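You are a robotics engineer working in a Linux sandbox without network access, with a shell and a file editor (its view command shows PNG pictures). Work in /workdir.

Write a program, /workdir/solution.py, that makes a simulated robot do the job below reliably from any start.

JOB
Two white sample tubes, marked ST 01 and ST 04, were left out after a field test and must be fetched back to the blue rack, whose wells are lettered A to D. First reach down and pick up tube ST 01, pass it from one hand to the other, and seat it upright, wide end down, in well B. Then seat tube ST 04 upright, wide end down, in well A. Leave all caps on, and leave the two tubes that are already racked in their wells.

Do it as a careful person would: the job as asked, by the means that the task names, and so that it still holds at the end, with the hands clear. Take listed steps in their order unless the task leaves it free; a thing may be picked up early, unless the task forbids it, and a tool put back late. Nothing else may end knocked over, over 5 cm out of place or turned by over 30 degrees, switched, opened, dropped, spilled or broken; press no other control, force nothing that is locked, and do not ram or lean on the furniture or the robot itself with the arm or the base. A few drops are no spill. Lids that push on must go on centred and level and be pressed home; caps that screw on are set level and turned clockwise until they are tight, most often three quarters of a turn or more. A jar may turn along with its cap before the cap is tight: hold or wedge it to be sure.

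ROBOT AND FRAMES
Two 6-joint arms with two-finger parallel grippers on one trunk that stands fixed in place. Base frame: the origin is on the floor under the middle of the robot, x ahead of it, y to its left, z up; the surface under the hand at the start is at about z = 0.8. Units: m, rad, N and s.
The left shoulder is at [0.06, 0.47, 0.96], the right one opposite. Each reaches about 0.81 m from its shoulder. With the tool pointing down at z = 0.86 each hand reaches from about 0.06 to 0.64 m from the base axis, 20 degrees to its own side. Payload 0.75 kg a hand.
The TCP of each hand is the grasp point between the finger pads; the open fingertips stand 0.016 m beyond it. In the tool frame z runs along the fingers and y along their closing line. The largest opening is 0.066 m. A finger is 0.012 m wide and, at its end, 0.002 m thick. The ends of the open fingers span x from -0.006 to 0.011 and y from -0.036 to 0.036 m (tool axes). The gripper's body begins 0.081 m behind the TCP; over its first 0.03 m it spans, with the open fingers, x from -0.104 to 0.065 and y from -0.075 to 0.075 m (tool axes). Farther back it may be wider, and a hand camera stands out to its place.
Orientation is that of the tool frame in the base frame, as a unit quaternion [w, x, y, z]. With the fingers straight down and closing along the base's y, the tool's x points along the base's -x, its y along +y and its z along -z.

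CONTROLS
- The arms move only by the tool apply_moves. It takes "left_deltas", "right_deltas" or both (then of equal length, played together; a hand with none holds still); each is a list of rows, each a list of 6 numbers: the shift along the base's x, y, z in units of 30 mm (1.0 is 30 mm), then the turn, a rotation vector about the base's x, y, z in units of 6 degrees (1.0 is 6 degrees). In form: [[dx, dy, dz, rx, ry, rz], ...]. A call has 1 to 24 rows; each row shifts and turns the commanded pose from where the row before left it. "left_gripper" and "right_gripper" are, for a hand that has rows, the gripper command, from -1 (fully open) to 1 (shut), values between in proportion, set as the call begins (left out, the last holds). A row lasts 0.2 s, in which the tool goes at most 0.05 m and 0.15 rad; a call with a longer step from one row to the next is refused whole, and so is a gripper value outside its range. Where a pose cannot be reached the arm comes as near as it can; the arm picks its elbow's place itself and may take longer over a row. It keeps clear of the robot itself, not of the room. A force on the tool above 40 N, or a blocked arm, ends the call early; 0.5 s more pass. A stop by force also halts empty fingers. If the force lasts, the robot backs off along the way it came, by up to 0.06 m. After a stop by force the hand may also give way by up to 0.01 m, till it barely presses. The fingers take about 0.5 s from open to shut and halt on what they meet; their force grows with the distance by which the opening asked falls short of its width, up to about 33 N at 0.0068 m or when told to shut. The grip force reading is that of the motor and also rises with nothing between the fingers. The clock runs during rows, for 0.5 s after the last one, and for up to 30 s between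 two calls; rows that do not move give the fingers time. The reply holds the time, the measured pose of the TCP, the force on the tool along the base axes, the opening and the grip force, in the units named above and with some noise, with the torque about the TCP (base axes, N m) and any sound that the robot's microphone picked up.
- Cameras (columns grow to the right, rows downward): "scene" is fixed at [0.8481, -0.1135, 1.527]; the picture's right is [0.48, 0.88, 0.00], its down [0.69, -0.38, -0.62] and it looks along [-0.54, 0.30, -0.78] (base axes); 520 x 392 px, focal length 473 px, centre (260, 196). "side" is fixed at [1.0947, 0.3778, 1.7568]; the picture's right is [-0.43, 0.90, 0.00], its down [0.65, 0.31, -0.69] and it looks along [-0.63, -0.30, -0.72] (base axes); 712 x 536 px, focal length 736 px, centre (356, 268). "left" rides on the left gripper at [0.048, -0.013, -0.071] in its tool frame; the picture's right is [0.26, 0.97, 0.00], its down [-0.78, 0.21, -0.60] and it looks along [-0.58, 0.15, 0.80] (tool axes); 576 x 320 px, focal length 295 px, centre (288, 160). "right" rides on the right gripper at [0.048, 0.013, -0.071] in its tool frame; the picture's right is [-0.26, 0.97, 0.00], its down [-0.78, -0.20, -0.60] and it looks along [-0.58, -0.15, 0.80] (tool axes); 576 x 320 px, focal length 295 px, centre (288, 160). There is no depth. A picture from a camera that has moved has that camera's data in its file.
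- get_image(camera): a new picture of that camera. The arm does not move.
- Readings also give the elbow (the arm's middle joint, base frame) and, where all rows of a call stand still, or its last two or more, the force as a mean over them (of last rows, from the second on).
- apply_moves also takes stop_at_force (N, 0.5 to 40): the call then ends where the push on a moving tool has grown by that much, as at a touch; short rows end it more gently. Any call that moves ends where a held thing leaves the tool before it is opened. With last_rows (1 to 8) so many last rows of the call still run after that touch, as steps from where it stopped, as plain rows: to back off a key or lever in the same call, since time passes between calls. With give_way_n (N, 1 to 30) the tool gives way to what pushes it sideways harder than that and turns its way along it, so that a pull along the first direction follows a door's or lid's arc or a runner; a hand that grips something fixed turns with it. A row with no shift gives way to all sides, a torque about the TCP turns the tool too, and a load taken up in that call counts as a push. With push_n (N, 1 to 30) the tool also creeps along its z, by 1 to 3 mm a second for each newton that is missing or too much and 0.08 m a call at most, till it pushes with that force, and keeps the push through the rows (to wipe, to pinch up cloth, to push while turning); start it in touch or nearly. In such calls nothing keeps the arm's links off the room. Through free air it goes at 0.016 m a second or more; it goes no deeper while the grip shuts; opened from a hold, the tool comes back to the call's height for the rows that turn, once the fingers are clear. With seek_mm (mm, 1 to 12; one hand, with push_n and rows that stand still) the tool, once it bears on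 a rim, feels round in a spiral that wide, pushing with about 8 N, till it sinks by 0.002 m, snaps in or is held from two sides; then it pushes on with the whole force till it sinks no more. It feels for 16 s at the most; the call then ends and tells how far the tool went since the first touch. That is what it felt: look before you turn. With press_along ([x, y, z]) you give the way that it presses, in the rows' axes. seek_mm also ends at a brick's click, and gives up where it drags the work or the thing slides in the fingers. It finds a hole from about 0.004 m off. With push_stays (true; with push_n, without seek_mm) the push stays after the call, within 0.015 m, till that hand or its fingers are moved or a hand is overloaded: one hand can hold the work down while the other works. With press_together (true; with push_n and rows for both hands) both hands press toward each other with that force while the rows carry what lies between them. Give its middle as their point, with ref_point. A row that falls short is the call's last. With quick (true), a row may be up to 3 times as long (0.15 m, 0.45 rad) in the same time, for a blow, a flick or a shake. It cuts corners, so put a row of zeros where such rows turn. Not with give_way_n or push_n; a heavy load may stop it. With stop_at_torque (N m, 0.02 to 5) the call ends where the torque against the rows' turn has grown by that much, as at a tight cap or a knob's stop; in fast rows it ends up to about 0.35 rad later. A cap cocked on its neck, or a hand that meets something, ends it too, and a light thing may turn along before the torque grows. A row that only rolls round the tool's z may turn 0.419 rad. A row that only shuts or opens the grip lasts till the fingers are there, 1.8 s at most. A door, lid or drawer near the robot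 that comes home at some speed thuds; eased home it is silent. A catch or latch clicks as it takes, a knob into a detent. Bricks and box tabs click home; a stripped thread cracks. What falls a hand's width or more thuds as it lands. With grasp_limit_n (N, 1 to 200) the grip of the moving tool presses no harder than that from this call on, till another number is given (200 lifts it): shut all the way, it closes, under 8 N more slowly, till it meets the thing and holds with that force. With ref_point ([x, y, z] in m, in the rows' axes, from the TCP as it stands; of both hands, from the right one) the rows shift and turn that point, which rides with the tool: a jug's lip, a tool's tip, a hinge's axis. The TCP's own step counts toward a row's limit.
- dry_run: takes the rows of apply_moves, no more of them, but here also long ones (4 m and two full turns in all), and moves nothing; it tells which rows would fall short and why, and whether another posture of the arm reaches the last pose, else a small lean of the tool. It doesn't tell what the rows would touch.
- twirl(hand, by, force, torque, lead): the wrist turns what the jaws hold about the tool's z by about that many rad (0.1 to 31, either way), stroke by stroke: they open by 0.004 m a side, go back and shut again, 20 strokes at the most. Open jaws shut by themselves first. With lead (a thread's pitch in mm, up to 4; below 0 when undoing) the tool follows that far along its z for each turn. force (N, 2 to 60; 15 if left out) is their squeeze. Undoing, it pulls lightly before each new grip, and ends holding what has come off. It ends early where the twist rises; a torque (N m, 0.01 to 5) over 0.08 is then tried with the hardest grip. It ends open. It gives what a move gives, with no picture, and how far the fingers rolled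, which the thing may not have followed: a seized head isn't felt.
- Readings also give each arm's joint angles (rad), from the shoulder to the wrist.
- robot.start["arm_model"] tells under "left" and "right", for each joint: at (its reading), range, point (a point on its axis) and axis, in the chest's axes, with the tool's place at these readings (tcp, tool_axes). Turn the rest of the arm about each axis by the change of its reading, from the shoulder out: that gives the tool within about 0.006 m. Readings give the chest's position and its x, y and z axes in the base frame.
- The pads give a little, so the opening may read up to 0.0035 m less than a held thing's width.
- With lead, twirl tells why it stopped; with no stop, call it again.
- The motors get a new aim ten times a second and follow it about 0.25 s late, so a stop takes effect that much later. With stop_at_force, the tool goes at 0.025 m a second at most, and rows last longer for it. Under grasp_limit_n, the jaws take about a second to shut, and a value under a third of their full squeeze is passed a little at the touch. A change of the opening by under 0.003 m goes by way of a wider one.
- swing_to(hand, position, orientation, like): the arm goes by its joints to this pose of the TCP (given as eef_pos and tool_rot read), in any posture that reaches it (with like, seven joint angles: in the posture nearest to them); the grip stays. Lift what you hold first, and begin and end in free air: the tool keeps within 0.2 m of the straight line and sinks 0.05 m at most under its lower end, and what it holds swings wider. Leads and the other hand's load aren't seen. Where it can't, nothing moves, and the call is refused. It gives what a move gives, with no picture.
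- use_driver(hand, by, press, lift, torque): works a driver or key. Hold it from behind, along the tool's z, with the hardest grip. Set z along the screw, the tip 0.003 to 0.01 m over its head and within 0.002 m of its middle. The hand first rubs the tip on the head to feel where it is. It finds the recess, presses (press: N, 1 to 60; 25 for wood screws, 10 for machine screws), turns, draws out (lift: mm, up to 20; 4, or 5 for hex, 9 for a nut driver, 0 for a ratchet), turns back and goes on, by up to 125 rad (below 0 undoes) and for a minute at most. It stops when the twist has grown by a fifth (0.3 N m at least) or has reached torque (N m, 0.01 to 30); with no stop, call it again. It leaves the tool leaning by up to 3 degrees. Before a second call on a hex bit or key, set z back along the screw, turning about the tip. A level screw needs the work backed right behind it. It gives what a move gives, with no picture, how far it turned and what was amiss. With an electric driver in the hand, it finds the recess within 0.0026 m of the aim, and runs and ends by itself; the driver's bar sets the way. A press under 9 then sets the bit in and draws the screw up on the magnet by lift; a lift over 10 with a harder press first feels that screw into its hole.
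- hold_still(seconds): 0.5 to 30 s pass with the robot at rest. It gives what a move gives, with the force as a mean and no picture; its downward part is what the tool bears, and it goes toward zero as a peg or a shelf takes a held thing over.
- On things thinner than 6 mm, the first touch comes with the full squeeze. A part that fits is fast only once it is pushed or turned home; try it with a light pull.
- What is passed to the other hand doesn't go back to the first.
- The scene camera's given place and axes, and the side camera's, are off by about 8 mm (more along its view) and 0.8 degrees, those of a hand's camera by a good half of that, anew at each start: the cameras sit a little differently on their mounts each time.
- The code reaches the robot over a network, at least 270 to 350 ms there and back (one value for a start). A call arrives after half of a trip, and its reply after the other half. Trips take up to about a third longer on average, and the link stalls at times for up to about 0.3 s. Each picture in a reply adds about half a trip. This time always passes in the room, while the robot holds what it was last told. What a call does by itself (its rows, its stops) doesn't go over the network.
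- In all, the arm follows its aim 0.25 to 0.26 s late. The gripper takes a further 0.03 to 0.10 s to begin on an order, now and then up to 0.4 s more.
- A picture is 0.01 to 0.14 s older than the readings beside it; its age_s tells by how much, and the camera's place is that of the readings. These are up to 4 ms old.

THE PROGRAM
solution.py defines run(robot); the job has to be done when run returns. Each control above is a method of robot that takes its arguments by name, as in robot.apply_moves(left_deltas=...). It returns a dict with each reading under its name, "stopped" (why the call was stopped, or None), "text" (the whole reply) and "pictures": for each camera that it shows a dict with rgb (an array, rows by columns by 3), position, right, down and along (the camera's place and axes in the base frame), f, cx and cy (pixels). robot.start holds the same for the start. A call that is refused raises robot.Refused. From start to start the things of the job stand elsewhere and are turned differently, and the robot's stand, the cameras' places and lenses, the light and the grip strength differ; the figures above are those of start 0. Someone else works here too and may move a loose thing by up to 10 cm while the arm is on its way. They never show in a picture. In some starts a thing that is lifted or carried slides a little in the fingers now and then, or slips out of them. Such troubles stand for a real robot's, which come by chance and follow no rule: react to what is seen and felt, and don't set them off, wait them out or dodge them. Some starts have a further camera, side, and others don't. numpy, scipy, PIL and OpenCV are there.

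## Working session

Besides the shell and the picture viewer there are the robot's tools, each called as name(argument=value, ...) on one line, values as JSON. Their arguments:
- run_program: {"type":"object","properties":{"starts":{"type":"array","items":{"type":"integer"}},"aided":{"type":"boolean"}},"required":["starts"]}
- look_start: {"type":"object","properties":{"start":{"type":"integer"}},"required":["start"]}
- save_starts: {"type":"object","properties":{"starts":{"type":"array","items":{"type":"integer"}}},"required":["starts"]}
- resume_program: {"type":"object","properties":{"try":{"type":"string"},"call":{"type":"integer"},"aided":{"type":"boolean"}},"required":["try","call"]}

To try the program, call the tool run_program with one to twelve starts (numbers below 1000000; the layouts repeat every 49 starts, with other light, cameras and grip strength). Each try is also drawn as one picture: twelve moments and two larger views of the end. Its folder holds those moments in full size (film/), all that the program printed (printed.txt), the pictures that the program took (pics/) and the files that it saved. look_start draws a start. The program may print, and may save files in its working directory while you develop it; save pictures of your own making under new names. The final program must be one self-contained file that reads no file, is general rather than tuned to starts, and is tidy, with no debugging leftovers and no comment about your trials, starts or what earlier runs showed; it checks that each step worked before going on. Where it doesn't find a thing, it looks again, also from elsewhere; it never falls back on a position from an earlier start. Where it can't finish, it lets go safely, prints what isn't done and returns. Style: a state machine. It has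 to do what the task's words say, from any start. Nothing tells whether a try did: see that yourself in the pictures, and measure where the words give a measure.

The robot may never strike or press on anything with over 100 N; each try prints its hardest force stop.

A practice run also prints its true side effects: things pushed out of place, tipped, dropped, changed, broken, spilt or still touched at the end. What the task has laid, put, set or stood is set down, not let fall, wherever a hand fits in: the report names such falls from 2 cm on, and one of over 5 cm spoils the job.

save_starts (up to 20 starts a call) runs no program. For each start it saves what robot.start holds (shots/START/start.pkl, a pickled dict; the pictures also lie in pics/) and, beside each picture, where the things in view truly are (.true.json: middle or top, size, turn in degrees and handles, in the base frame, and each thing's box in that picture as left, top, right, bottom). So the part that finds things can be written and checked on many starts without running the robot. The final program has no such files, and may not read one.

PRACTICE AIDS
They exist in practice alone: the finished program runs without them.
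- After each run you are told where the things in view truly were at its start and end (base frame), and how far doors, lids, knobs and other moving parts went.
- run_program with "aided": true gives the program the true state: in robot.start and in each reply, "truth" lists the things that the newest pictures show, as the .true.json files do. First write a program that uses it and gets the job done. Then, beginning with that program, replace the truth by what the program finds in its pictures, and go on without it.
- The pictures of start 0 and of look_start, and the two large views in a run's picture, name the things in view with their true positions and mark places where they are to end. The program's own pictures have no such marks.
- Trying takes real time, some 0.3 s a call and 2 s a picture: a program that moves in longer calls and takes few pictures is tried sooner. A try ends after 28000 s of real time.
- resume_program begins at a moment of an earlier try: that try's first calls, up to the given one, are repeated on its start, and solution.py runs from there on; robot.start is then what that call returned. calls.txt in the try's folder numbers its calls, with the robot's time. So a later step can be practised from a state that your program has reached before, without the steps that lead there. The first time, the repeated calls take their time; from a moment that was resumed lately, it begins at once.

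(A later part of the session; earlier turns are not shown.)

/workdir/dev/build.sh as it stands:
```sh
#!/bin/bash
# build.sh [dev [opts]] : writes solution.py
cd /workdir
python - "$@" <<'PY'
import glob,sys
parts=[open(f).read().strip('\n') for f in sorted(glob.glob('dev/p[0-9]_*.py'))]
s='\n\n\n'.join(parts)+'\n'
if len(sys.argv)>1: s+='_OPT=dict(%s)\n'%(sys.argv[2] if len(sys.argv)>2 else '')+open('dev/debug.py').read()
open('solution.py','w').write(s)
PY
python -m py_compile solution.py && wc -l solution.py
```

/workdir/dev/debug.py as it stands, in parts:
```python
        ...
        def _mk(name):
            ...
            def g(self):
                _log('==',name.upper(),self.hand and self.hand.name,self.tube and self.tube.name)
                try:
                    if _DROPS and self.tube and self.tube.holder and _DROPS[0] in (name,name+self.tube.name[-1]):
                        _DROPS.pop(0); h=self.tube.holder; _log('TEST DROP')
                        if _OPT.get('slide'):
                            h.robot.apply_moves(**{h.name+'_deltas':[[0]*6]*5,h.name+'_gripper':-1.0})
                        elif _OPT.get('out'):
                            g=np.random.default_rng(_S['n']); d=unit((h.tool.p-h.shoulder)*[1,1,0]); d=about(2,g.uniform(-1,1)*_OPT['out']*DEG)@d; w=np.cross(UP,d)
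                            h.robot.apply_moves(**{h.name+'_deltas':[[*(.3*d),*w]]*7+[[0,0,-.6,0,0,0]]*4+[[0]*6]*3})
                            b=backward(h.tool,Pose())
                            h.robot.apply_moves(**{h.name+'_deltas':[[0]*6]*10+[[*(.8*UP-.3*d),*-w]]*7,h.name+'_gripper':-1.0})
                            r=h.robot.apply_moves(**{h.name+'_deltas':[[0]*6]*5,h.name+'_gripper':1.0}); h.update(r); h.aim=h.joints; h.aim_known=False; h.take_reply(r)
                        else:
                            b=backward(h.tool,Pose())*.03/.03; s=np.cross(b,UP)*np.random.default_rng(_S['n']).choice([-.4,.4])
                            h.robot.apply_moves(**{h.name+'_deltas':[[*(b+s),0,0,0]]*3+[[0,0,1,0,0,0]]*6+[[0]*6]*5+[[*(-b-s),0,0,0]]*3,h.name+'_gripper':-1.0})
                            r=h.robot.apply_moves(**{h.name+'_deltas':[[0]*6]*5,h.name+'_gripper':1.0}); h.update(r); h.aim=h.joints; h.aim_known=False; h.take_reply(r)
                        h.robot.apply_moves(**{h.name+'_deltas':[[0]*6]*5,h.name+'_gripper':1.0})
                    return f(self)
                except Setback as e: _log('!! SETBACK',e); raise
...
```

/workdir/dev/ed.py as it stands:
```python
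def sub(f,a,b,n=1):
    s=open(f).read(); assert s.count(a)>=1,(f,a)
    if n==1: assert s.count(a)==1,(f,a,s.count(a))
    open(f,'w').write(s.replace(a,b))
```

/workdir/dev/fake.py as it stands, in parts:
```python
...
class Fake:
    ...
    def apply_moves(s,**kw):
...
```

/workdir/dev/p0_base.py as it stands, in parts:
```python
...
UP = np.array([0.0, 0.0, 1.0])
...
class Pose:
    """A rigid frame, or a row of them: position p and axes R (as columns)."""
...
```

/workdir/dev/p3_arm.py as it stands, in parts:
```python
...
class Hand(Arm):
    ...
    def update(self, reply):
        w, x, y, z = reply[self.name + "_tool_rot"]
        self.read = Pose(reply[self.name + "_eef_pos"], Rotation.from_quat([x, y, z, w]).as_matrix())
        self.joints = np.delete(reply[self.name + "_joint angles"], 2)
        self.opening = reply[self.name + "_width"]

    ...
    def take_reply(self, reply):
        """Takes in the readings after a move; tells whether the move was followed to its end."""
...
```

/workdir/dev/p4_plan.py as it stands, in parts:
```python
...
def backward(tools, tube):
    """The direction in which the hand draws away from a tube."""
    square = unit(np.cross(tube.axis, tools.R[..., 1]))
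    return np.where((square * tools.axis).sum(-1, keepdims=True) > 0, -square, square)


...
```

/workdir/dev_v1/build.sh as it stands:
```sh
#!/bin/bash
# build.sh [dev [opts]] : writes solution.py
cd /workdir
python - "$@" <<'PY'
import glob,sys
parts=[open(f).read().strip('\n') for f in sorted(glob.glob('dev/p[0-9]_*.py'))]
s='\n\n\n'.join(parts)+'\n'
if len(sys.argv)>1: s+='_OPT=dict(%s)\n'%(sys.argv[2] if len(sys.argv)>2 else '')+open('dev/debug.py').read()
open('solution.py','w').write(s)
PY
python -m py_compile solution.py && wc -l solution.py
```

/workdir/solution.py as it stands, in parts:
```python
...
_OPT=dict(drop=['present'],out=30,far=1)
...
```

```bash
cd /workdir; for s in 14 4; do grep "==\|!!\|stock\|grip \|closed\|STOP\|SOUND\|TEXT\|TEST" runs/031_start$s/log.txt | cut -c1-250 | sed -n '9,40p'; echo; done
```

```text
  56.8 #38   grip left h 160.1 off [4.3, 2.2] pitch 14.8 roll 0.1 0.0133
  56.8 #38 == PRESENT left ST 01
  56.8 #38 TEST DROP
  59.5 #39 TEXT left hand out of reach, approached as far as the arm can: row 2 (row 2: the arm can't take that pose from this posture; short by 0.007 m and 0.087 rad)
  64.6 #40 TEXT heard: thud
  66.9 #41 !! SETBACK the tube has left the left hand
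  66.9 #41 == DRAW_BACK left ST 01
  69.5 #42 == SURVEY left ST 01
  83.5 #50   stock [ 0.534 -0.105  0.8  ] [('ST 01', [0.604, 0.268, 0.817], [-0.86, 0.5, -0.03]), ('ST 04', [0.436, 0.058, 0.8], [0.0, 0.0, 1.0])] [([0.523, 0.302, 0.817], 92), ([0.437, 0.048, 0.895], 0)]
  83.5 #50 == CHOOSE left ST 01
  83.5 #50 == REACH left ST 01
 126.2 #59 == GRASP left ST 01
 135.9 #66   closed left 0.0163
 135.9 #66 == LIFT left ST 01
 139.8 #70   grip left h 129.3 off [-4.4, 1.6] pitch 19.7 roll -0.1 0.016
 139.8 #70 == PUT_DOWN left ST 01
 156.8 #82   grip left h 129.3 off [-4.4, 1.6] pitch 19.7 roll -0.1 0.016
 183.3 #95 == DRAW_BACK left ST 01
 187.4 #96 == SURVEY left ST 01
 187.4 #98   stock [ 0.534 -0.105  0.8  ] [('ST 01', [0.278, -0.007, 0.8], [-0.02, 0.02, 1.0]), ('ST 04', [0.436, 0.058, 0.8], [0.0, 0.0, 1.0])] [([0.275, -0.015, 0.895], 0), ([0.437, 0.048, 0.895], 0)]
 187.4 #98 == CHOOSE left ST 01
 187.4 #98 == REACH left ST 01
 211.4 #108 == GRASP left ST 01
 223.9 #117   closed left 0.0132
 223.9 #117 == LIFT left ST 01
 226.3 #120   grip left h 155.5 off [4.6, 1.7] pitch 21.9 roll -0.1 0.0132
 226.3 #120 == PRESENT left ST 01
 235.6 #126   grip left h 155.5 off [4.6, 1.7] pitch 21.9 roll -0.1 0.0132
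 235.6 #126 == REACH right ST 01
 245.2 #132 == GRASP right ST 01
 255.6 #139   closed right 0.0166
 255.6 #139 == LET_GO right ST 01

  63.3 #40   grip left h 154.0 off [3.1, 0.3] pitch 21.6 roll -0.5 0.0138
  63.3 #40 == PRESENT left ST 01
  63.3 #40 TEST DROP
  66.0 #41 TEXT left hand out of reach, approached as far as the arm can: row 2 (row 2: the arm can't take that pose from this posture; short by 0.006 m and 0.07 rad)
  72.9 #43 !! SETBACK the tube has left the left hand
  72.9 #43 == DRAW_BACK left ST 01
  74.8 #44 == SURVEY left ST 01
  74.8 #46   stock [ 0.533 -0.112  0.8  ] [('ST 04', [0.29, 0.191, 0.8], [0.0, 0.0, 1.0]), ('ST 01', [0.513, 0.276, 0.8], [0.0, 0.0, 1.0])] [([0.516, 0.273, 0.895], 0), ([0.292, 0.188, 0.895], 0)]
  74.8 #46 == CHOOSE left ST 01
  74.8 #46 == REACH left ST 01
 104.5 #59 == GRASP left ST 01
 115.8 #67   closed left 0.0138
 115.8 #67 == LIFT left ST 01
 118.3 #70   grip left h 155.9 off [2.1, -1.0] pitch 21.2 roll -0.4 0.0138
 118.3 #70 == PRESENT left ST 01
 137.0 #85   grip left h 155.9 off [2.1, -1.0] pitch 21.2 roll -0.4 0.0137
 137.0 #85 == REACH right ST 01
 150.0 #95 == GRASP right ST 01
 160.6 #102   closed right 0.0162
 160.6 #102 == LET_GO right ST 01
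 165.3 #106   grip right h 96.6 off [3.8, 1.3] pitch 22.4 roll 0.2 0.0162
 165.3 #106 == HOVER right ST 01
 180.4 #119   grip right h 96.6 off [3.8, 1.3] pitch 22.4 roll 0.2 0.0162
 199.4 #128 == OBSERVE right ST 01
 204.6 #130 == ALIGN right ST 01
 221.7 #146 == LOWER right ST 01
 238.3 #159 == RELEASE right ST 01
 249.8 #167 == CHOOSE right ST 01
 249.8 #167 == REACH left ST 04
 272.6 #176 !! SETBACK there is no clear way for the left hand
 272.6 #176 == DRAW_BACK left ST 04
 276.0 #177 == SURVEY left ST 04
```

View /workdir/runs/031_start14/film.png

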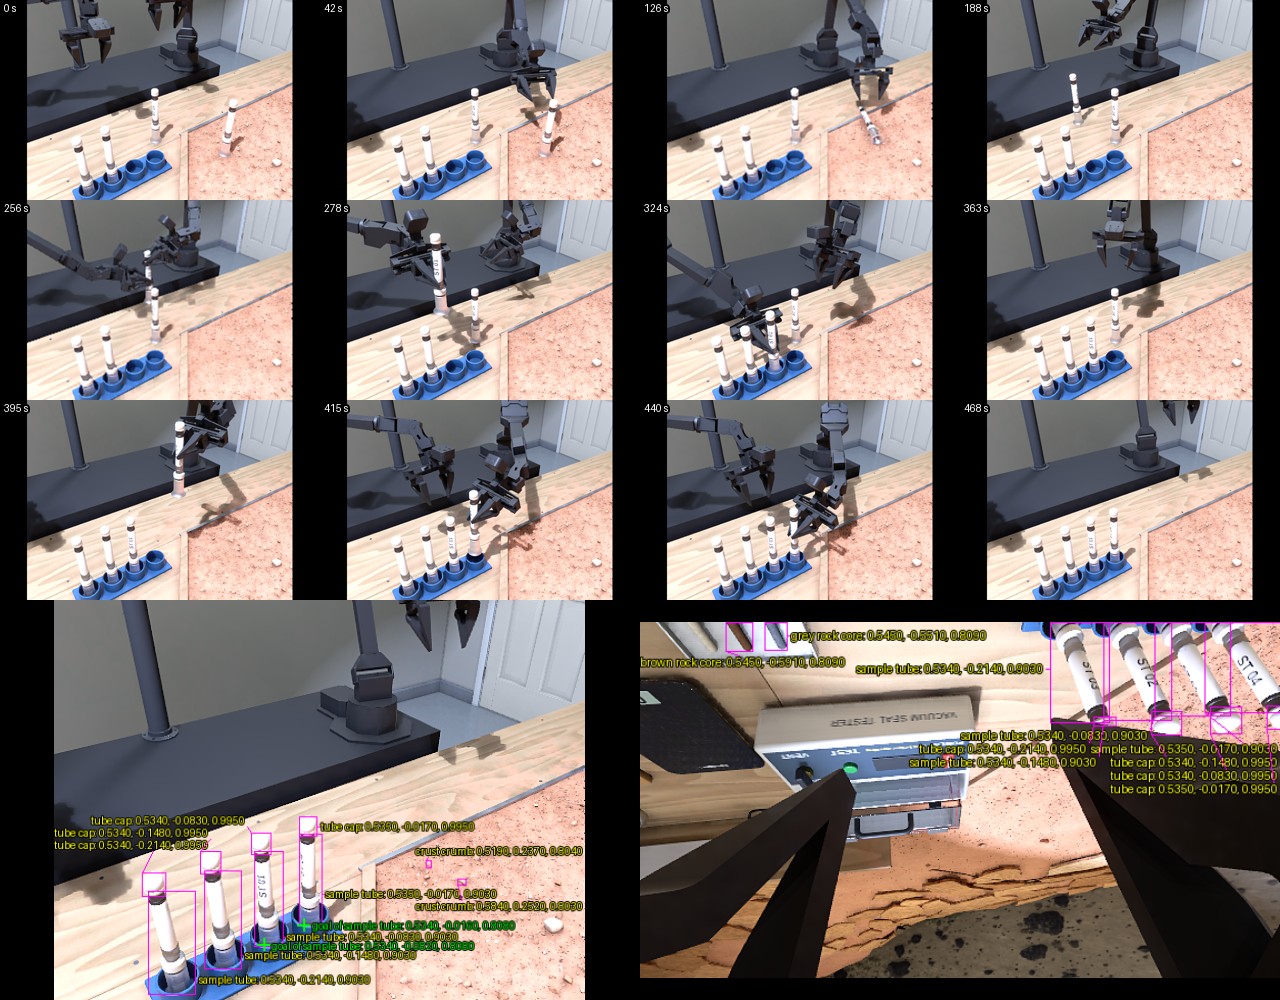

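```bash
cd /workdir; grep -n "REACH left ST 04" -A32 runs/031_start4/log.txt | cut -c1-220 | head -60; cd dev; python - <<'E'
from ed import sub
sub('debug.py',"                        elif _OPT.get('out'):","""                        elif _OPT.get('knock'):
                            b=backward(h.tool,Pose()); D=h.name+'_deltas'; G=h.name+'_gripper'
                            h.robot.apply_moves(**{D:[[0]*6]*5+[[*(.5*b),0,0,0]]*4,G:-1.0})
                            h.robot.apply_moves(**{D:[[0]*6]*5+[[*(-.7*b),0,0,0]]*5+[[0]*6]*3,G:.8})
                            r=h.robot.apply_moves(**{D:[[*(.5*b+.4*UP),0,0,0]]*4+[[0]*6]*3,G:1.0}); h.update(r); h.aim=h.joints; h.aim_known=False; h.take_reply(r)
                        elif _OPT.get('out'):""")
E
./build.sh dev "drop=['lift'],knock=1,far=1"
```

```text
266: 249.8 #167 == REACH left ST 04
267- 249.8 #167   route right 3 cpu 0.1 q [15.0, -27.4, 108.1, -1.6, 70.5, 1.1] p [ 0.358 -0.391  1.132]
268- 249.8 #168   stays None ST 04 [0.29  0.191 0.8  ] cam [ 1.02 -0.25  1.8 ]
269- 249.8 #169   stays None ST 04 [0.29  0.191 0.8  ] cam [0.68 0.44 1.61]
270- 257.0 #170   arrived right miss [-1.3, -0.3, 3.0] dq [0.1, -0.4, 0.3, -0.3, 0.3, -0.1]
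271- 262.6 #171   arrived right miss [1.3, -0.7, -1.3] dq [-0.5, 0.1, 0.3, 0.5, -0.3, -0.6]
272- 262.6 #171   route left 3 cpu 0.0 q [55.4, 6.5, 89.3, 8.8, 87.3, 102.6] p [0.251 0.145 1.025]
273- 270.8 #173   arrived left miss [-1.5, 0.6, 4.2] dq [0.2, -0.5, -0.1, 0.0, 0.3, 0.2]
274- 272.6 #174   arrived left miss [-1.3, 0.2, 3.0] dq [0.1, -0.7, 0.3, -0.0, -0.1, -0.1]
275- 272.6 #176   track 30 l ('like 0.88 36/38', [-2.0, -2.6, 1.5], [0.2, 0.1, -0.0])
276- 272.6 #176   label [0.29 0.19 0.8 ] None
277- 272.6 #176   error left [1.0, 8.9, -0.5] [2.0, 0.7, 1.9] misfit [-1.1, -0.0, 1.0]
278- 272.6 #176 !! SETBACK there is no clear way for the left hand
279- 272.6 #176 == DRAW_BACK left ST 04
280- 276.0 #177   glided left lead [0.1, -2.2, -0.6, 0.0, 0.1, 0.2] miss [1.6, -3.3, 4.1] [-0.4, -0.4, 0.2]
281- 276.0 #177   glided right lead [-0.2, -1.1, -0.0, 0.4, -0.2, -0.3] miss [0.0, 0.0, 0.0] [0.0, 0.0, 0.0]
282- 276.0 #177 == SURVEY left ST 04
283- 276.0 #179   rack F (108, 124, [0.0, -0.0, 0.0])
284- 276.0 #179   rack F (97, 117, [-0.2, -0.9, -1.1])
285- 276.0 #179   stock [ 0.533 -0.112  0.8  ] [('ST 04', [0.29, 0.191, 0.8], [0.0, 0.0, 1.0]), ('ST 01', [0.533, -0.079, 0.808], [0.0, 0.0, 1.0])] [([0.292, 0.188, 0.895], 0)]
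286- 276.0 #179 == CHOOSE left ST 04
287: 276.0 #179 == REACH left ST 04
288- 276.0 #179   route left 2 cpu 0.0 q [54.2, 25.1, 57.3, 7.0, 106.7, 39.4] p [0.303 0.101 1.051]
289- 286.6 #180   arrived left miss [2.3, -0.4, 3.0] dq [-0.1, 0.2, -0.8, -0.1, 0.3, -0.1]
290- 286.6 #182   track 31 l ('like 0.79 35/38', [-0.8, 1.2, 1.0], [0.3, 0.0, -0.0])
291- 286.6 #182   label [0.29 0.19 0.8 ] ('ST 04', np.float64(0.9739038603208738))
292- 286.6 #182   error left [0.8, 6.6, 0.4] [2.0, 0.3, 2.0] misfit [0.2, -0.3, 0.2]
293- 286.6 #182   route left 3 cpu 0.0 q [75.8, 45.0, 65.9, -35.8, 117.7, 138.7] p [0.26  0.116 0.926]
294- 290.3 #183   arrived left miss [-3.2, 1.4, 3.4] dq [0.2, -0.8, 0.5, 0.1, 0.0, 0.5]
295- 293.2 #184   arrived left miss [0.0, -1.3, 1.3] dq [0.3, -0.0, -0.2, -0.5, 0.0, 0.2]
296- 296.4 #186   arrived left miss [0.6, -1.5, 1.6] dq [0.1, 0.1, -0.5, -0.3, 0.3, 0.2]
297- 299.8 #188   arrived left miss [-0.2, -2.0, 1.7] dq [0.2, 0.0, -0.3, -0.4, 0.2, 0.7]
298- 299.8 #188 == GRASP left ST 04
299- 299.8 #190   track 32 l ('like 0.95 22/24', [1.4, -2.4, -1.9], [-0.9, -3.2, -0.1])
300- 299.8 #190   label [0.29 0.2  0.8 ] ('ST 04', np.float64(0.16136933659488678))
301- 299.8 #190   error left [0.2, 8.1, 10.5] [-2.6, -1.2, 1.5] misfit [-4.9, 0.8, -1.8]
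302- 304.7 #192   glided left lead [-0.2, -2.6, -0.0, -0.3, 0.1, 0.1] miss [-0.2, -0.7, 0.0] [-0.1, 0.3, 0.1]
303- 304.7 #193   track 33 l ('like 0.88 19/22', [0.5, 2.1, 2.3], [0.4, -0.6, -0.0])
304- 304.7 #193   label [0.29 0.19 0.8 ] None
305- 304.7 #193   error left [-0.4, 5.6, 8.7] [-3.2, -1.7, 1.1] misfit [-2.1, 0.1, -1.9]
306- 307.8 #194   glided left lead [-0.2, -2.5, 0.3, -0.3, -0.2, 0.2] miss [1.1, 0.3, -1.4] [0.3, 0.1, -0.3]
307- 307.8 #195   track 34 l ('like 0.53 14/17', [-0.4, 0.8, 2.4], [0.4, 0.9, -0.0])
308- 307.8 #195   label [0.29 0.19 0.8 ] None
309- 307.8 #195   error left [0.2, 4.8, 6.3] [-2.3, -2.1, 1.1] misfit [0.1, -0.4, -0.8]
310- 307.8 #195   glided left lead [-0.2, -2.5, 0.3, -0.3, -0.2, 0.2] miss [-0.5, 1.4, 0.9] [-0.7, 0.3, -0.3]
311- 310.9 #196   closed left 0.0149
312- 310.9 #196 == LIFT left ST 04
313- 313.3 #197   glided left lead [-0.1, -2.4, -0.8, -0.6, 0.5, -0.0] miss [1.0, -2.5, 4.0] [-0.4, -0.4, -0.1]
314- 313.3 #198   truth new [([0.292, 0.19, 0.941], 1)]
315- 313.3 #199   track 35 FF ('like 0.55 65/73', [1.2, -0.6, 0.9], [0.1, -0.2, -0.0])
316- 313.3 #199   error left [1.1, 4.5, 7.1] [-2.1, -2.0, 1.2] misfit [-0.5, -1.0, -0.8]
317- 313.3 #199   grip left h 125.2 off [3.4, -0.0] pitch 28.4 roll -0.2 0.0149
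318- 313.3 #199 == HOVER left ST 04
319- 313.3 #199   route left 3 cpu 0.0 q [25.3, 21.9, 64.8, 55.1, 60.8, -70.2] p [0.512 0.102 1.143]
2197 solution.py
```

run_program(starts=[14,4], aided=true)

```text
start 14: the program ran to its end; ended at 405 s after 246 calls; force stops 0; side effects: none; picture: runs/032_start14/film.png
truly, at the start (base frame, m): sample tube middle [0.61, 0.195, 0.895], turned -163.0 degrees; rack well B top [0.534, -0.082, 0.808], turned -90.0 degrees; sample tube middle [0.437, 0.048, 0.895], turned 19.0 degrees; rack well A top [0.534, -0.016, 0.808], turned -90.0 degrees; tube cap middle [0.437, 0.048, 0.986], turned 19.0 degrees; tube cap middle [0.534, -0.148, 0.995], turned -80.0 degrees; tube cap middle [0.534, -0.214, 0.995], turned -105.0 degrees; sample tube middle [0.534, -0.148, 0.903], turned -80.0 degrees; sample tube middle [0.534, -0.214, 0.903], turned -105.0 degrees; tube cap middle [0.61, 0.195, 0.986], turned -163.0 degrees; blue tube rack middle [0.53, -0.115, 0.819], turned -90.0 degrees; crust crumb middle [0.505, 0.209, 0.804], turned -71.0 degrees; crust crumb middle [0.519, 0.237, 0.804], turned -37.0 degrees; crust crumb middle [0.555, 0.197, 0.803], turned 88.0 degrees; crust crumb middle [0.564, 0.212, 0.803], turned 82.0 degrees; crust crumb middle [0.584, 0.248, 0.804], turned 28.0 degrees
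truly, at the end (base frame, m): sample tube middle [0.532, -0.082, 0.903], turned 82.0 degrees; rack well B top [0.534, -0.082, 0.808], turned -90.0 degrees; sample tube middle [0.533, -0.016, 0.903], turned -13.0 degrees; rack well A top [0.534, -0.016, 0.808], turned -90.0 degrees; tube cap middle [0.534, -0.214, 0.995], turned -105.0 degrees; tube cap middle [0.534, -0.148, 0.995], turned -80.0 degrees; sample tube middle [0.534, -0.214, 0.903], turned -105.0 degrees; tube cap middle [0.532, -0.082, 0.995], turned 82.0 degrees; sample tube middle [0.534, -0.148, 0.903], turned -80.0 degrees; crust crumb middle [0.519, 0.237, 0.804], turned -37.0 degrees; crust crumb middle [0.505, 0.209, 0.804], turned -71.0 degrees; grey rock core middle [0.545, -0.551, 0.809], turned -90.0 degrees; crust crumb middle [0.584, 0.248, 0.804], turned 28.0 degrees; brown rock core middle [0.545, -0.591, 0.809], turned -90.0 degrees; crust crumb middle [0.564, 0.212, 0.803], turned 82.0 degrees; white core tray middle [0.545, -0.59, 0.806], turned -90.0 degrees
truly, parts that move: tester power switch turns from 0 (shut) to 18 (open) degrees: -0 at the start, -0 to -0 on the way, -0 at the end
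Could not lift the tube: the tube has left the left hand
Both tubes are seated in their wells.

start 4: the program ran to its end; ended at 493 s after 293 calls; force stops 1, the hardest at 40 N; side effects: crumb was pushed out of place; picture: runs/032_start4/film.png
truly, at the start (base frame, m): sample tube middle [0.524, 0.271, 0.895], turned -168.0 degrees; rack well B top [0.534, -0.082, 0.808], turned -90.0 degrees; sample tube middle [0.292, 0.188, 0.895], turned 36.0 degrees; rack well A top [0.534, -0.016, 0.808], turned -90.0 degrees; tube cap middle [0.292, 0.188, 0.986], turned 36.0 degrees; tube cap middle [0.524, 0.271, 0.986], turned -168.0 degrees; tube cap middle [0.534, -0.148, 0.995], turned -80.0 degrees; tube cap middle [0.534, -0.214, 0.995], turned -105.0 degrees; sample tube middle [0.534, -0.148, 0.903], turned -80.0 degrees; crust crumb middle [0.519, 0.237, 0.804], turned -37.0 degrees; crust crumb middle [0.505, 0.209, 0.804], turned -71.0 degrees; crust crumb middle [0.554, 0.321, 0.804], turned 0.0 degrees; crust crumb middle [0.557, 0.365, 0.804], turned -38.0 degrees; blue tube rack middle [0.53, -0.115, 0.819], turned -90.0 degrees; sample tube middle [0.534, -0.214, 0.903], turned -105.0 degrees; crust crumb middle [0.564, 0.212, 0.803], turned 82.0 degrees
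truly, at the end (base frame, m): sample tube middle [0.535, -0.081, 0.903], turned 124.0 degrees; rack well B top [0.534, -0.082, 0.808], turned -90.0 degrees; sample tube middle [0.533, -0.016, 0.903], turned -112.0 degrees; rack well A top [0.534, -0.016, 0.808], turned -90.0 degrees; tube cap middle [0.534, -0.214, 0.995], turned -105.0 degrees; tube cap middle [0.534, -0.148, 0.995], turned -80.0 degrees; sample tube middle [0.534, -0.214, 0.903], turned -105.0 degrees; tube cap middle [0.535, -0.081, 0.995], turned 124.0 degrees; crust crumb middle [0.519, 0.237, 0.804], turned -37.0 degrees; sample tube middle [0.534, -0.148, 0.903], turned -80.0 degrees; crust crumb middle [0.505, 0.209, 0.804], turned -71.0 degrees; grey rock core middle [0.545, -0.551, 0.809], turned -90.0 degrees; brown rock core middle [0.545, -0.591, 0.809], turned -90.0 degrees; crust crumb middle [0.564, 0.212, 0.803], turned 82.0 degrees; white core tray middle [0.545, -0.59, 0.806], turned -90.0 degrees; crust crumb middle [0.555, 0.197, 0.803], turned 88.0 degrees
truly, parts that move: tester power switch turns from 0 (shut) to 18 (open) degrees: -0 at the start, -0 to -0 on the way, -0 at the end; green test button slides from 0 (shut) to 4 (open) mm: -0 at the start, -0 to -0 on the way, -0 at the end
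Could not lift the tube: the tube has left the left hand
Could not line the tube up with its well: the right hand did not get to its place
Could not release the tube: the right hand did not get to its place
Both tubes are seated in their wells.
```

```bash
cd /workdir; for s in 14 4; do grep "==\|!!\|stock\|grip \|closed\|STOP\|SOUND\|TEXT\|TEST" runs/032_start$s/log.txt | cut -c1-250 | sed -n '8,62p'; echo; done
```

```text
  52.0 #34 == LIFT left ST 01
  52.0 #34 TEST DROP
  59.5 #36 TEXT heard: thud
  61.8 #37 !! SETBACK the tube has left the left hand
  61.8 #37 == DRAW_BACK left ST 01
  71.5 #41 == SURVEY left ST 01
  84.1 #48   stock [ 0.534 -0.105  0.8  ] [('ST 01', [0.63, 0.202, 0.82], [0.96, -0.29, -0.05]), ('ST 04', [0.436, 0.058, 0.8], [0.0, 0.0, 1.0])] [([0.72, 0.162, 0.816], 93), ([0.437, 0.048, 0.895], 0)]
  84.1 #48 == CHOOSE left ST 01
  84.1 #48 == REACH left ST 01
 115.6 #55 == GRASP left ST 01
 131.7 #66   closed left 0.0277
 131.7 #66 == LIFT left ST 01
 135.7 #70   grip left h 50.3 off [-6.0, -0.8] pitch -40.0 roll -0.1 0.0277
 135.7 #70 == PRESENT left ST 01
 157.9 #86   grip left h 50.3 off [-6.0, -0.8] pitch -40.0 roll -0.1 0.0271
 157.9 #86 == REACH right ST 01
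 163.4 #87 == GRASP right ST 01
 175.3 #95   closed right 0.0162
 175.3 #95 == LET_GO right ST 01
 180.9 #99   grip right h 161.7 off [5.9, -1.1] pitch 28.5 roll -0.4 0.0162
 180.9 #99 == HOVER right ST 01
 190.2 #103   grip right h 161.7 off [5.9, -1.1] pitch 28.5 roll -0.4 0.0164
 197.7 #107 == OBSERVE right ST 01
 218.0 #118 == ALIGN right ST 01
 254.9 #150 == LOWER right ST 01
 271.7 #162 == RELEASE right ST 01
 285.2 #171 == CHOOSE right ST 01
 285.2 #171 == REACH left ST 04
 311.4 #182 == GRASP left ST 04
 324.4 #191   closed left 0.0141
 324.4 #191 == LIFT left ST 04
 326.9 #194   grip left h 124.5 off [5.1, 0.5] pitch 22.4 roll -0.0 0.0141
 326.9 #194 == HOVER left ST 04
 333.2 #199   grip left h 124.5 off [5.1, 0.5] pitch 22.4 roll -0.0 0.0141
 340.5 #203 == OBSERVE left ST 04
 346.9 #207 == ALIGN left ST 04
 361.4 #221 == LOWER left ST 04
 374.1 #231 == RELEASE left ST 04
 388.7 #241 == CHOOSE left ST 04
 388.7 #241 == FINISH left ST 04

  71.7 #44 == LIFT left ST 01
  71.7 #44 TEST DROP
  78.3 #46 TEXT heard: thud
  80.5 #47 !! SETBACK the tube has left the left hand
  80.5 #47 == DRAW_BACK left ST 01
  91.4 #53 == SURVEY left ST 01
 100.7 #59   stock [ 0.533 -0.112  0.8  ] [('ST 04', [0.29, 0.191, 0.8], [0.0, 0.0, 1.0]), ('ST 01', [0.538, 0.252, 0.819], [0.93, -0.37, -0.05])] [([0.628, 0.213, 0.816], 93), ([0.292, 0.188, 0.895], 0)]
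 100.7 #59 == CHOOSE left ST 01
 100.7 #59 == REACH left ST 01
 134.1 #67 == GRASP left ST 01
 145.5 #75   closed left 0.0274
 145.5 #75 == LIFT left ST 01
 149.4 #79   grip left h 48.9 off [-2.2, 0.5] pitch -40.6 roll 0.3 0.0274
 149.4 #79 == PRESENT left ST 01
 176.8 #96   grip left h 48.9 off [-2.2, 0.5] pitch -40.6 roll 0.3 0.0275
 176.8 #96 == REACH right ST 01
 181.7 #98 == GRASP right ST 01
 192.4 #105   closed right 0.0134
 192.4 #105 == LET_GO right ST 01
 197.1 #109   grip right h 156.4 off [4.6, 0.2] pitch 21.3 roll 0.2 0.0134
 197.1 #109 == HOVER right ST 01
 202.5 #113   grip right h 156.4 off [4.6, 0.2] pitch 21.3 roll 0.2 0.0134
 212.0 #119 TEXT right hand out of reach, approached as far as the arm can: row 4 (row 4: the arm would meet the other arm; short by 0.007 m and 0.0 rad)
 212.0 #119 == OBSERVE right ST 01
 212.0 #119 == ALIGN right ST 01
 241.8 #137 !! SETBACK the right hand did not get to its place
 241.8 #137 == DRAW_BACK right ST 01
 243.7 #138 STOPPED stopped in row 5 (left hand): the force on the tool passed its limit at 40 N (the readings are from after the stop) (hand on the other arm); the commanded pose is now the measured one
 255.0 #144 == SURVEY right ST 01
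 255.0 #146   stock [ 0.533 -0.112  0.8  ] [('ST 04', [0.29, 0.191, 0.8], [0.0, 0.0, 1.0]), ('ST 01', [0.545, -0.09, 0.945], [-0.01, -0.01, 1.0])] [([0.292, 0.188, 0.895], 0)]
 255.0 #146 == CHOOSE right ST 01
 255.0 #146 == HOVER right ST 01
 262.8 #150   grip right h 156.4 off [4.6, 0.2] pitch 21.3 roll 0.2 0.0134
 272.2 #156 == OBSERVE right ST 01
 272.2 #156 == ALIGN right ST 01
 291.1 #170 == LOWER right ST 01
 305.1 #181 == RELEASE right ST 01
 314.4 #185 TEXT right hand out of reach, approached as far as the arm can: row 6 (row 6: the arm would meet the other arm; short by 0.01 m and 0.0 rad)
 315.7 #186 TEXT right hand out of reach, approached as far as the arm can: row 2 (row 2: the arm would meet the other arm; short by 0.006 m and 0.0 rad)
 317.7 #187 TEXT right hand out of reach, approached as far as the arm can: row 6 (row 6: the arm would meet the other arm; short by 0.008 m and 0.0 rad)
 319.0 #188 TEXT right hand out of reach, approached as far as the arm can: row 2 (row 2: the arm would meet the other arm; short by 0.01 m and 0.017 rad)
 320.2 #189 TEXT right hand out of reach, approached as far as the arm can: row 2 (row 2: the arm would meet the other arm; short by 0.01 m and 0.017 rad)
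 321.5 #190 TEXT right hand out of reach, approached as far as the arm can: row 2 (row 2: the arm would meet the other arm; short by 0.01 m and 0.017 rad)
 321.5 #190 !! SETBACK the right hand did not get to its place
 321.5 #190 == DRAW_BACK right ST 01
 322.5 #191 TEXT left hand out of reach, approached as far as the arm can: row 1 (row 1: the arm would meet the other arm; short by 0.007 m and 0.017 rad)
 323.6 #192 TEXT left hand out of reach, approached as far as the arm can: row 1 (row 1: the arm would meet the other arm; short by 0.024 m and 0.035 rad)
 324.7 #193 TEXT left hand out of reach, approached as far as the arm can: row 1 (row 1: the arm would meet the other arm; short by 0.024 m and 0.035 rad)
 325.8 #194 TEXT left hand out of reach, approached as far as the arm can: row 1 (row 1: the arm would meet the other arm; short by 0.024 m and 0.035 rad)
 326.9 #195 TEXT left hand out of reach, approached as far as the arm can: row 1 (row 1: the arm would meet the other arm; short by 0.023 m and 0.035 rad)
 327.9 #196 TEXT left hand out of reach, approached as far as the arm can: row 1 (row 1: the arm would meet the other arm; short by 0.023 m and 0.035 rad)
 341.1 #203 == SURVEY right ST 01
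 341.1 #205   stock [ 0.533 -0.112  0.8  ] [('ST 04', [0.29, 0.191, 0.8], [0.0, 0.0, 1.0]), ('ST 01', [0.533, -0.079, 0.808], [0.0, 0.0, 1.0])] [([0.292, 0.188, 0.895], 0)]
 341.1 #205 == CHOOSE right ST 01
 341.1 #205 == REACH left ST 04
```

View /workdir/runs/032_start4/film.png

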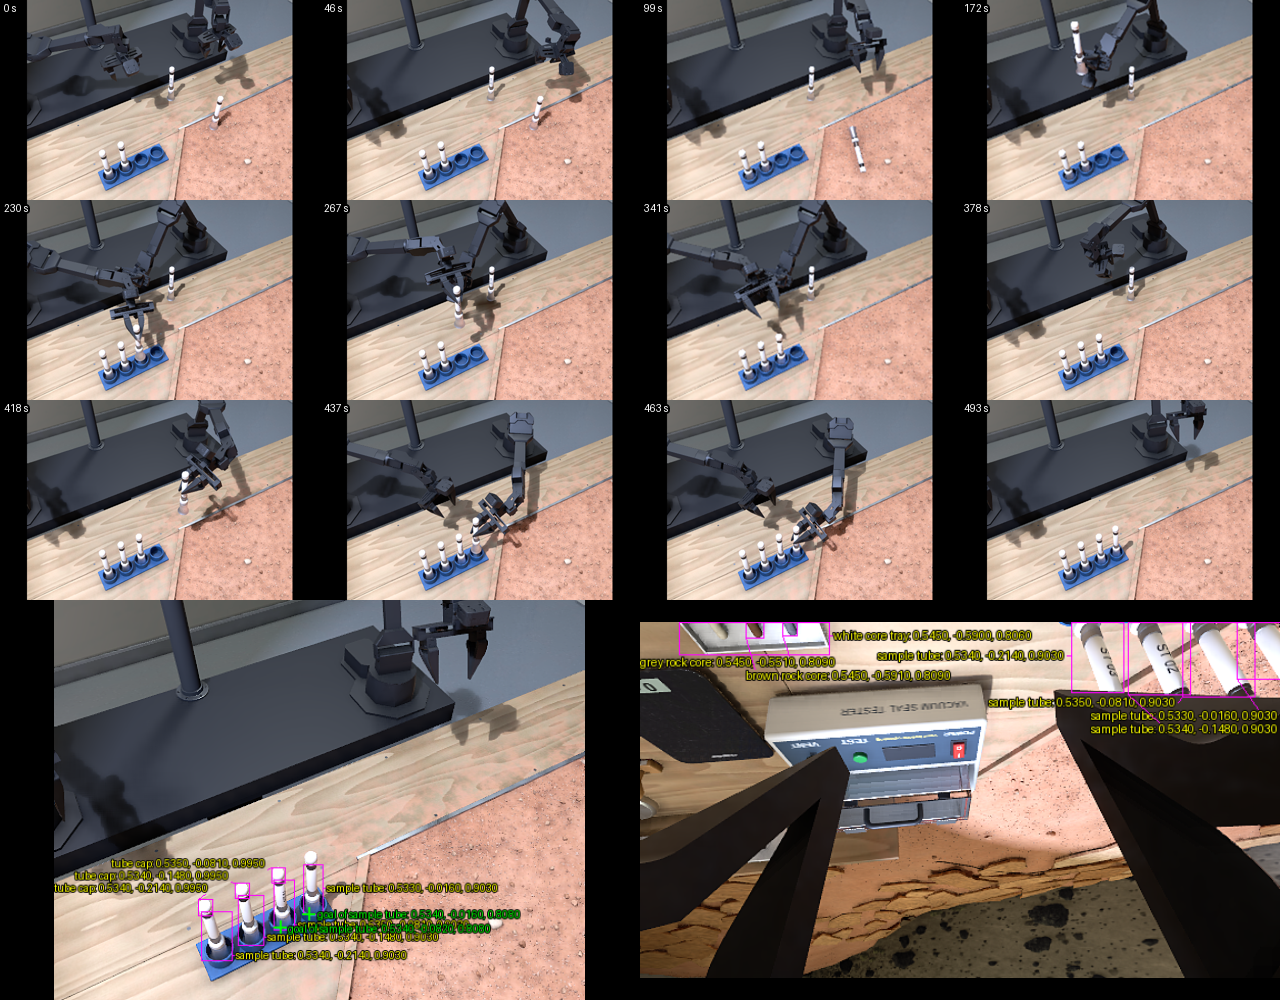

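```bash
cd /workdir; sed -n '/192.4 #105 == LET_GO/,/255.0 #144/p' runs/032_start4/log.txt | grep -v "rack F\|track\|label\|truth new\|measure\|error" | cut -c1-200; cat dev/rep.py | head -40
```

```text
 192.4 #105 == LET_GO right ST 01
 197.1 #107   glided left lead [0.1, -2.6, -0.1, 0.1, -0.4, 0.2] miss [-1.5, -0.3, -3.8] [0.3, 0.3, -0.0]
 197.1 #109   grip right h 156.4 off [4.6, 0.2] pitch 21.3 roll 0.2 0.0134
 197.1 #109 == HOVER right ST 01
 197.1 #109   route right 2 cpu 0.0 q [68.3, 28.0, 52.8, -68.6, 84.9, 78.2] p [ 0.42  -0.055  1.174]
 202.5 #111   arrived right miss [-0.3, -0.5, 7.8] dq [0.1, -0.2, -0.5, -0.8, 0.0, 0.4]
 202.5 #113   grip right h 156.4 off [4.6, 0.2] pitch 21.3 roll 0.2 0.0134
 202.5 #113   route right 3 cpu 0.0 q [56.1, 39.3, 59.1, -71.9, 67.2, 90.5] p [ 0.537 -0.068  1.039]
 207.1 #115   arrived right miss [1.5, -0.0, 3.3] dq [-0.1, -0.2, 0.1, -0.5, -0.4, 0.0]
 209.7 #117   arrived right miss [2.2, -0.6, 4.5] dq [-0.1, -0.2, 0.2, -1.1, -0.5, 0.3]
 212.0 #119 TEXT right hand out of reach, approached as far as the arm can: row 4 (row 4: the arm would meet the other arm; short by 0.007 m and 0.0 rad)
 212.0 #119   arrived right miss [4.9, 0.1, -2.1] dq [-0.4, 0.5, -0.2, -0.7, -0.7, 0.8]
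 212.0 #119 == OBSERVE right ST 01
 212.0 #119   route left None cpu 1.1 q [28.8, 29.2, 70.9, 31.3, 56.3, -72.7] p [0.522 0.12  0.977]
 212.0 #119   route left None cpu 1.1 q [32.9, 23.6, 70.1, 24.9, 66.3, -45.2] p [0.471 0.114 1.017]
 212.0 #119   route left None cpu 1.5 q [36.6, 13.5, 90.7, 10.5, 43.1, -65.8] p [0.466 0.14  0.994]
 212.0 #119   route left None cpu 0.8 q [41.0, 10.4, 84.6, 11.8, 58.6, -48.6] p [0.413 0.12  1.039]
 212.0 #119 == ALIGN right ST 01
 212.0 #120   rack left None
 229.2 #128   glided right lead [1.5, 1.5, -0.1, 0.3, 0.4, -0.3] miss [-1.5, 5.3, -3.8] [0.2, 0.4, 1.2]
 229.2 #129   rack left None
 241.8 #137 !! SETBACK the right hand did not get to its place
 241.8 #137 == DRAW_BACK right ST 01
 255.0 #144   glided right lead [2.2, 0.9, 1.0, 0.1, 1.1, -0.0] miss [-5.8, 7.0, 2.1] [-0.3, 0.3, 3.6]
from lib import *
def replies(run):
    f=open(run+'/replies.pkl','rb'); out=[]
    while True:
        try: out.append(pickle.load(f))
        except EOFError: return out
def trk(run,k):
    d=pickle.load(open(f'{run}/trk{k:03d}.pkl','rb')); vs=[]
    for im,p,R,f,c in d['views']:
        v=View.__new__(View); v.image=im.astype(np.float32); v.camera=Pose(p,R); v.f=f; v.centre=c; vs.append(v)
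    return vs,Pose(*d['expected']),d['got'] and Pose(*d['got']),d
if __name__=='__main__':
    run=sys.argv[1]; ims=[]
    for k in eval(sys.argv[2]):
        vs,e,g,d=trk(run,k)
        for v in vs: ims.append((draw(v,[tube_edges(g or e,v)],2,int(sys.argv[4]) if len(sys.argv)>4 else None),f'{k} {"got" if g else "EXP"}'))
    c=int(sys.argv[3]) if len(sys.argv)>3 else 3
    mont(ims,'/workdir/dev/m0.png',c,1500//c,int(1500//c*(.56 if len(sys.argv)<5 else 1.2)))
```

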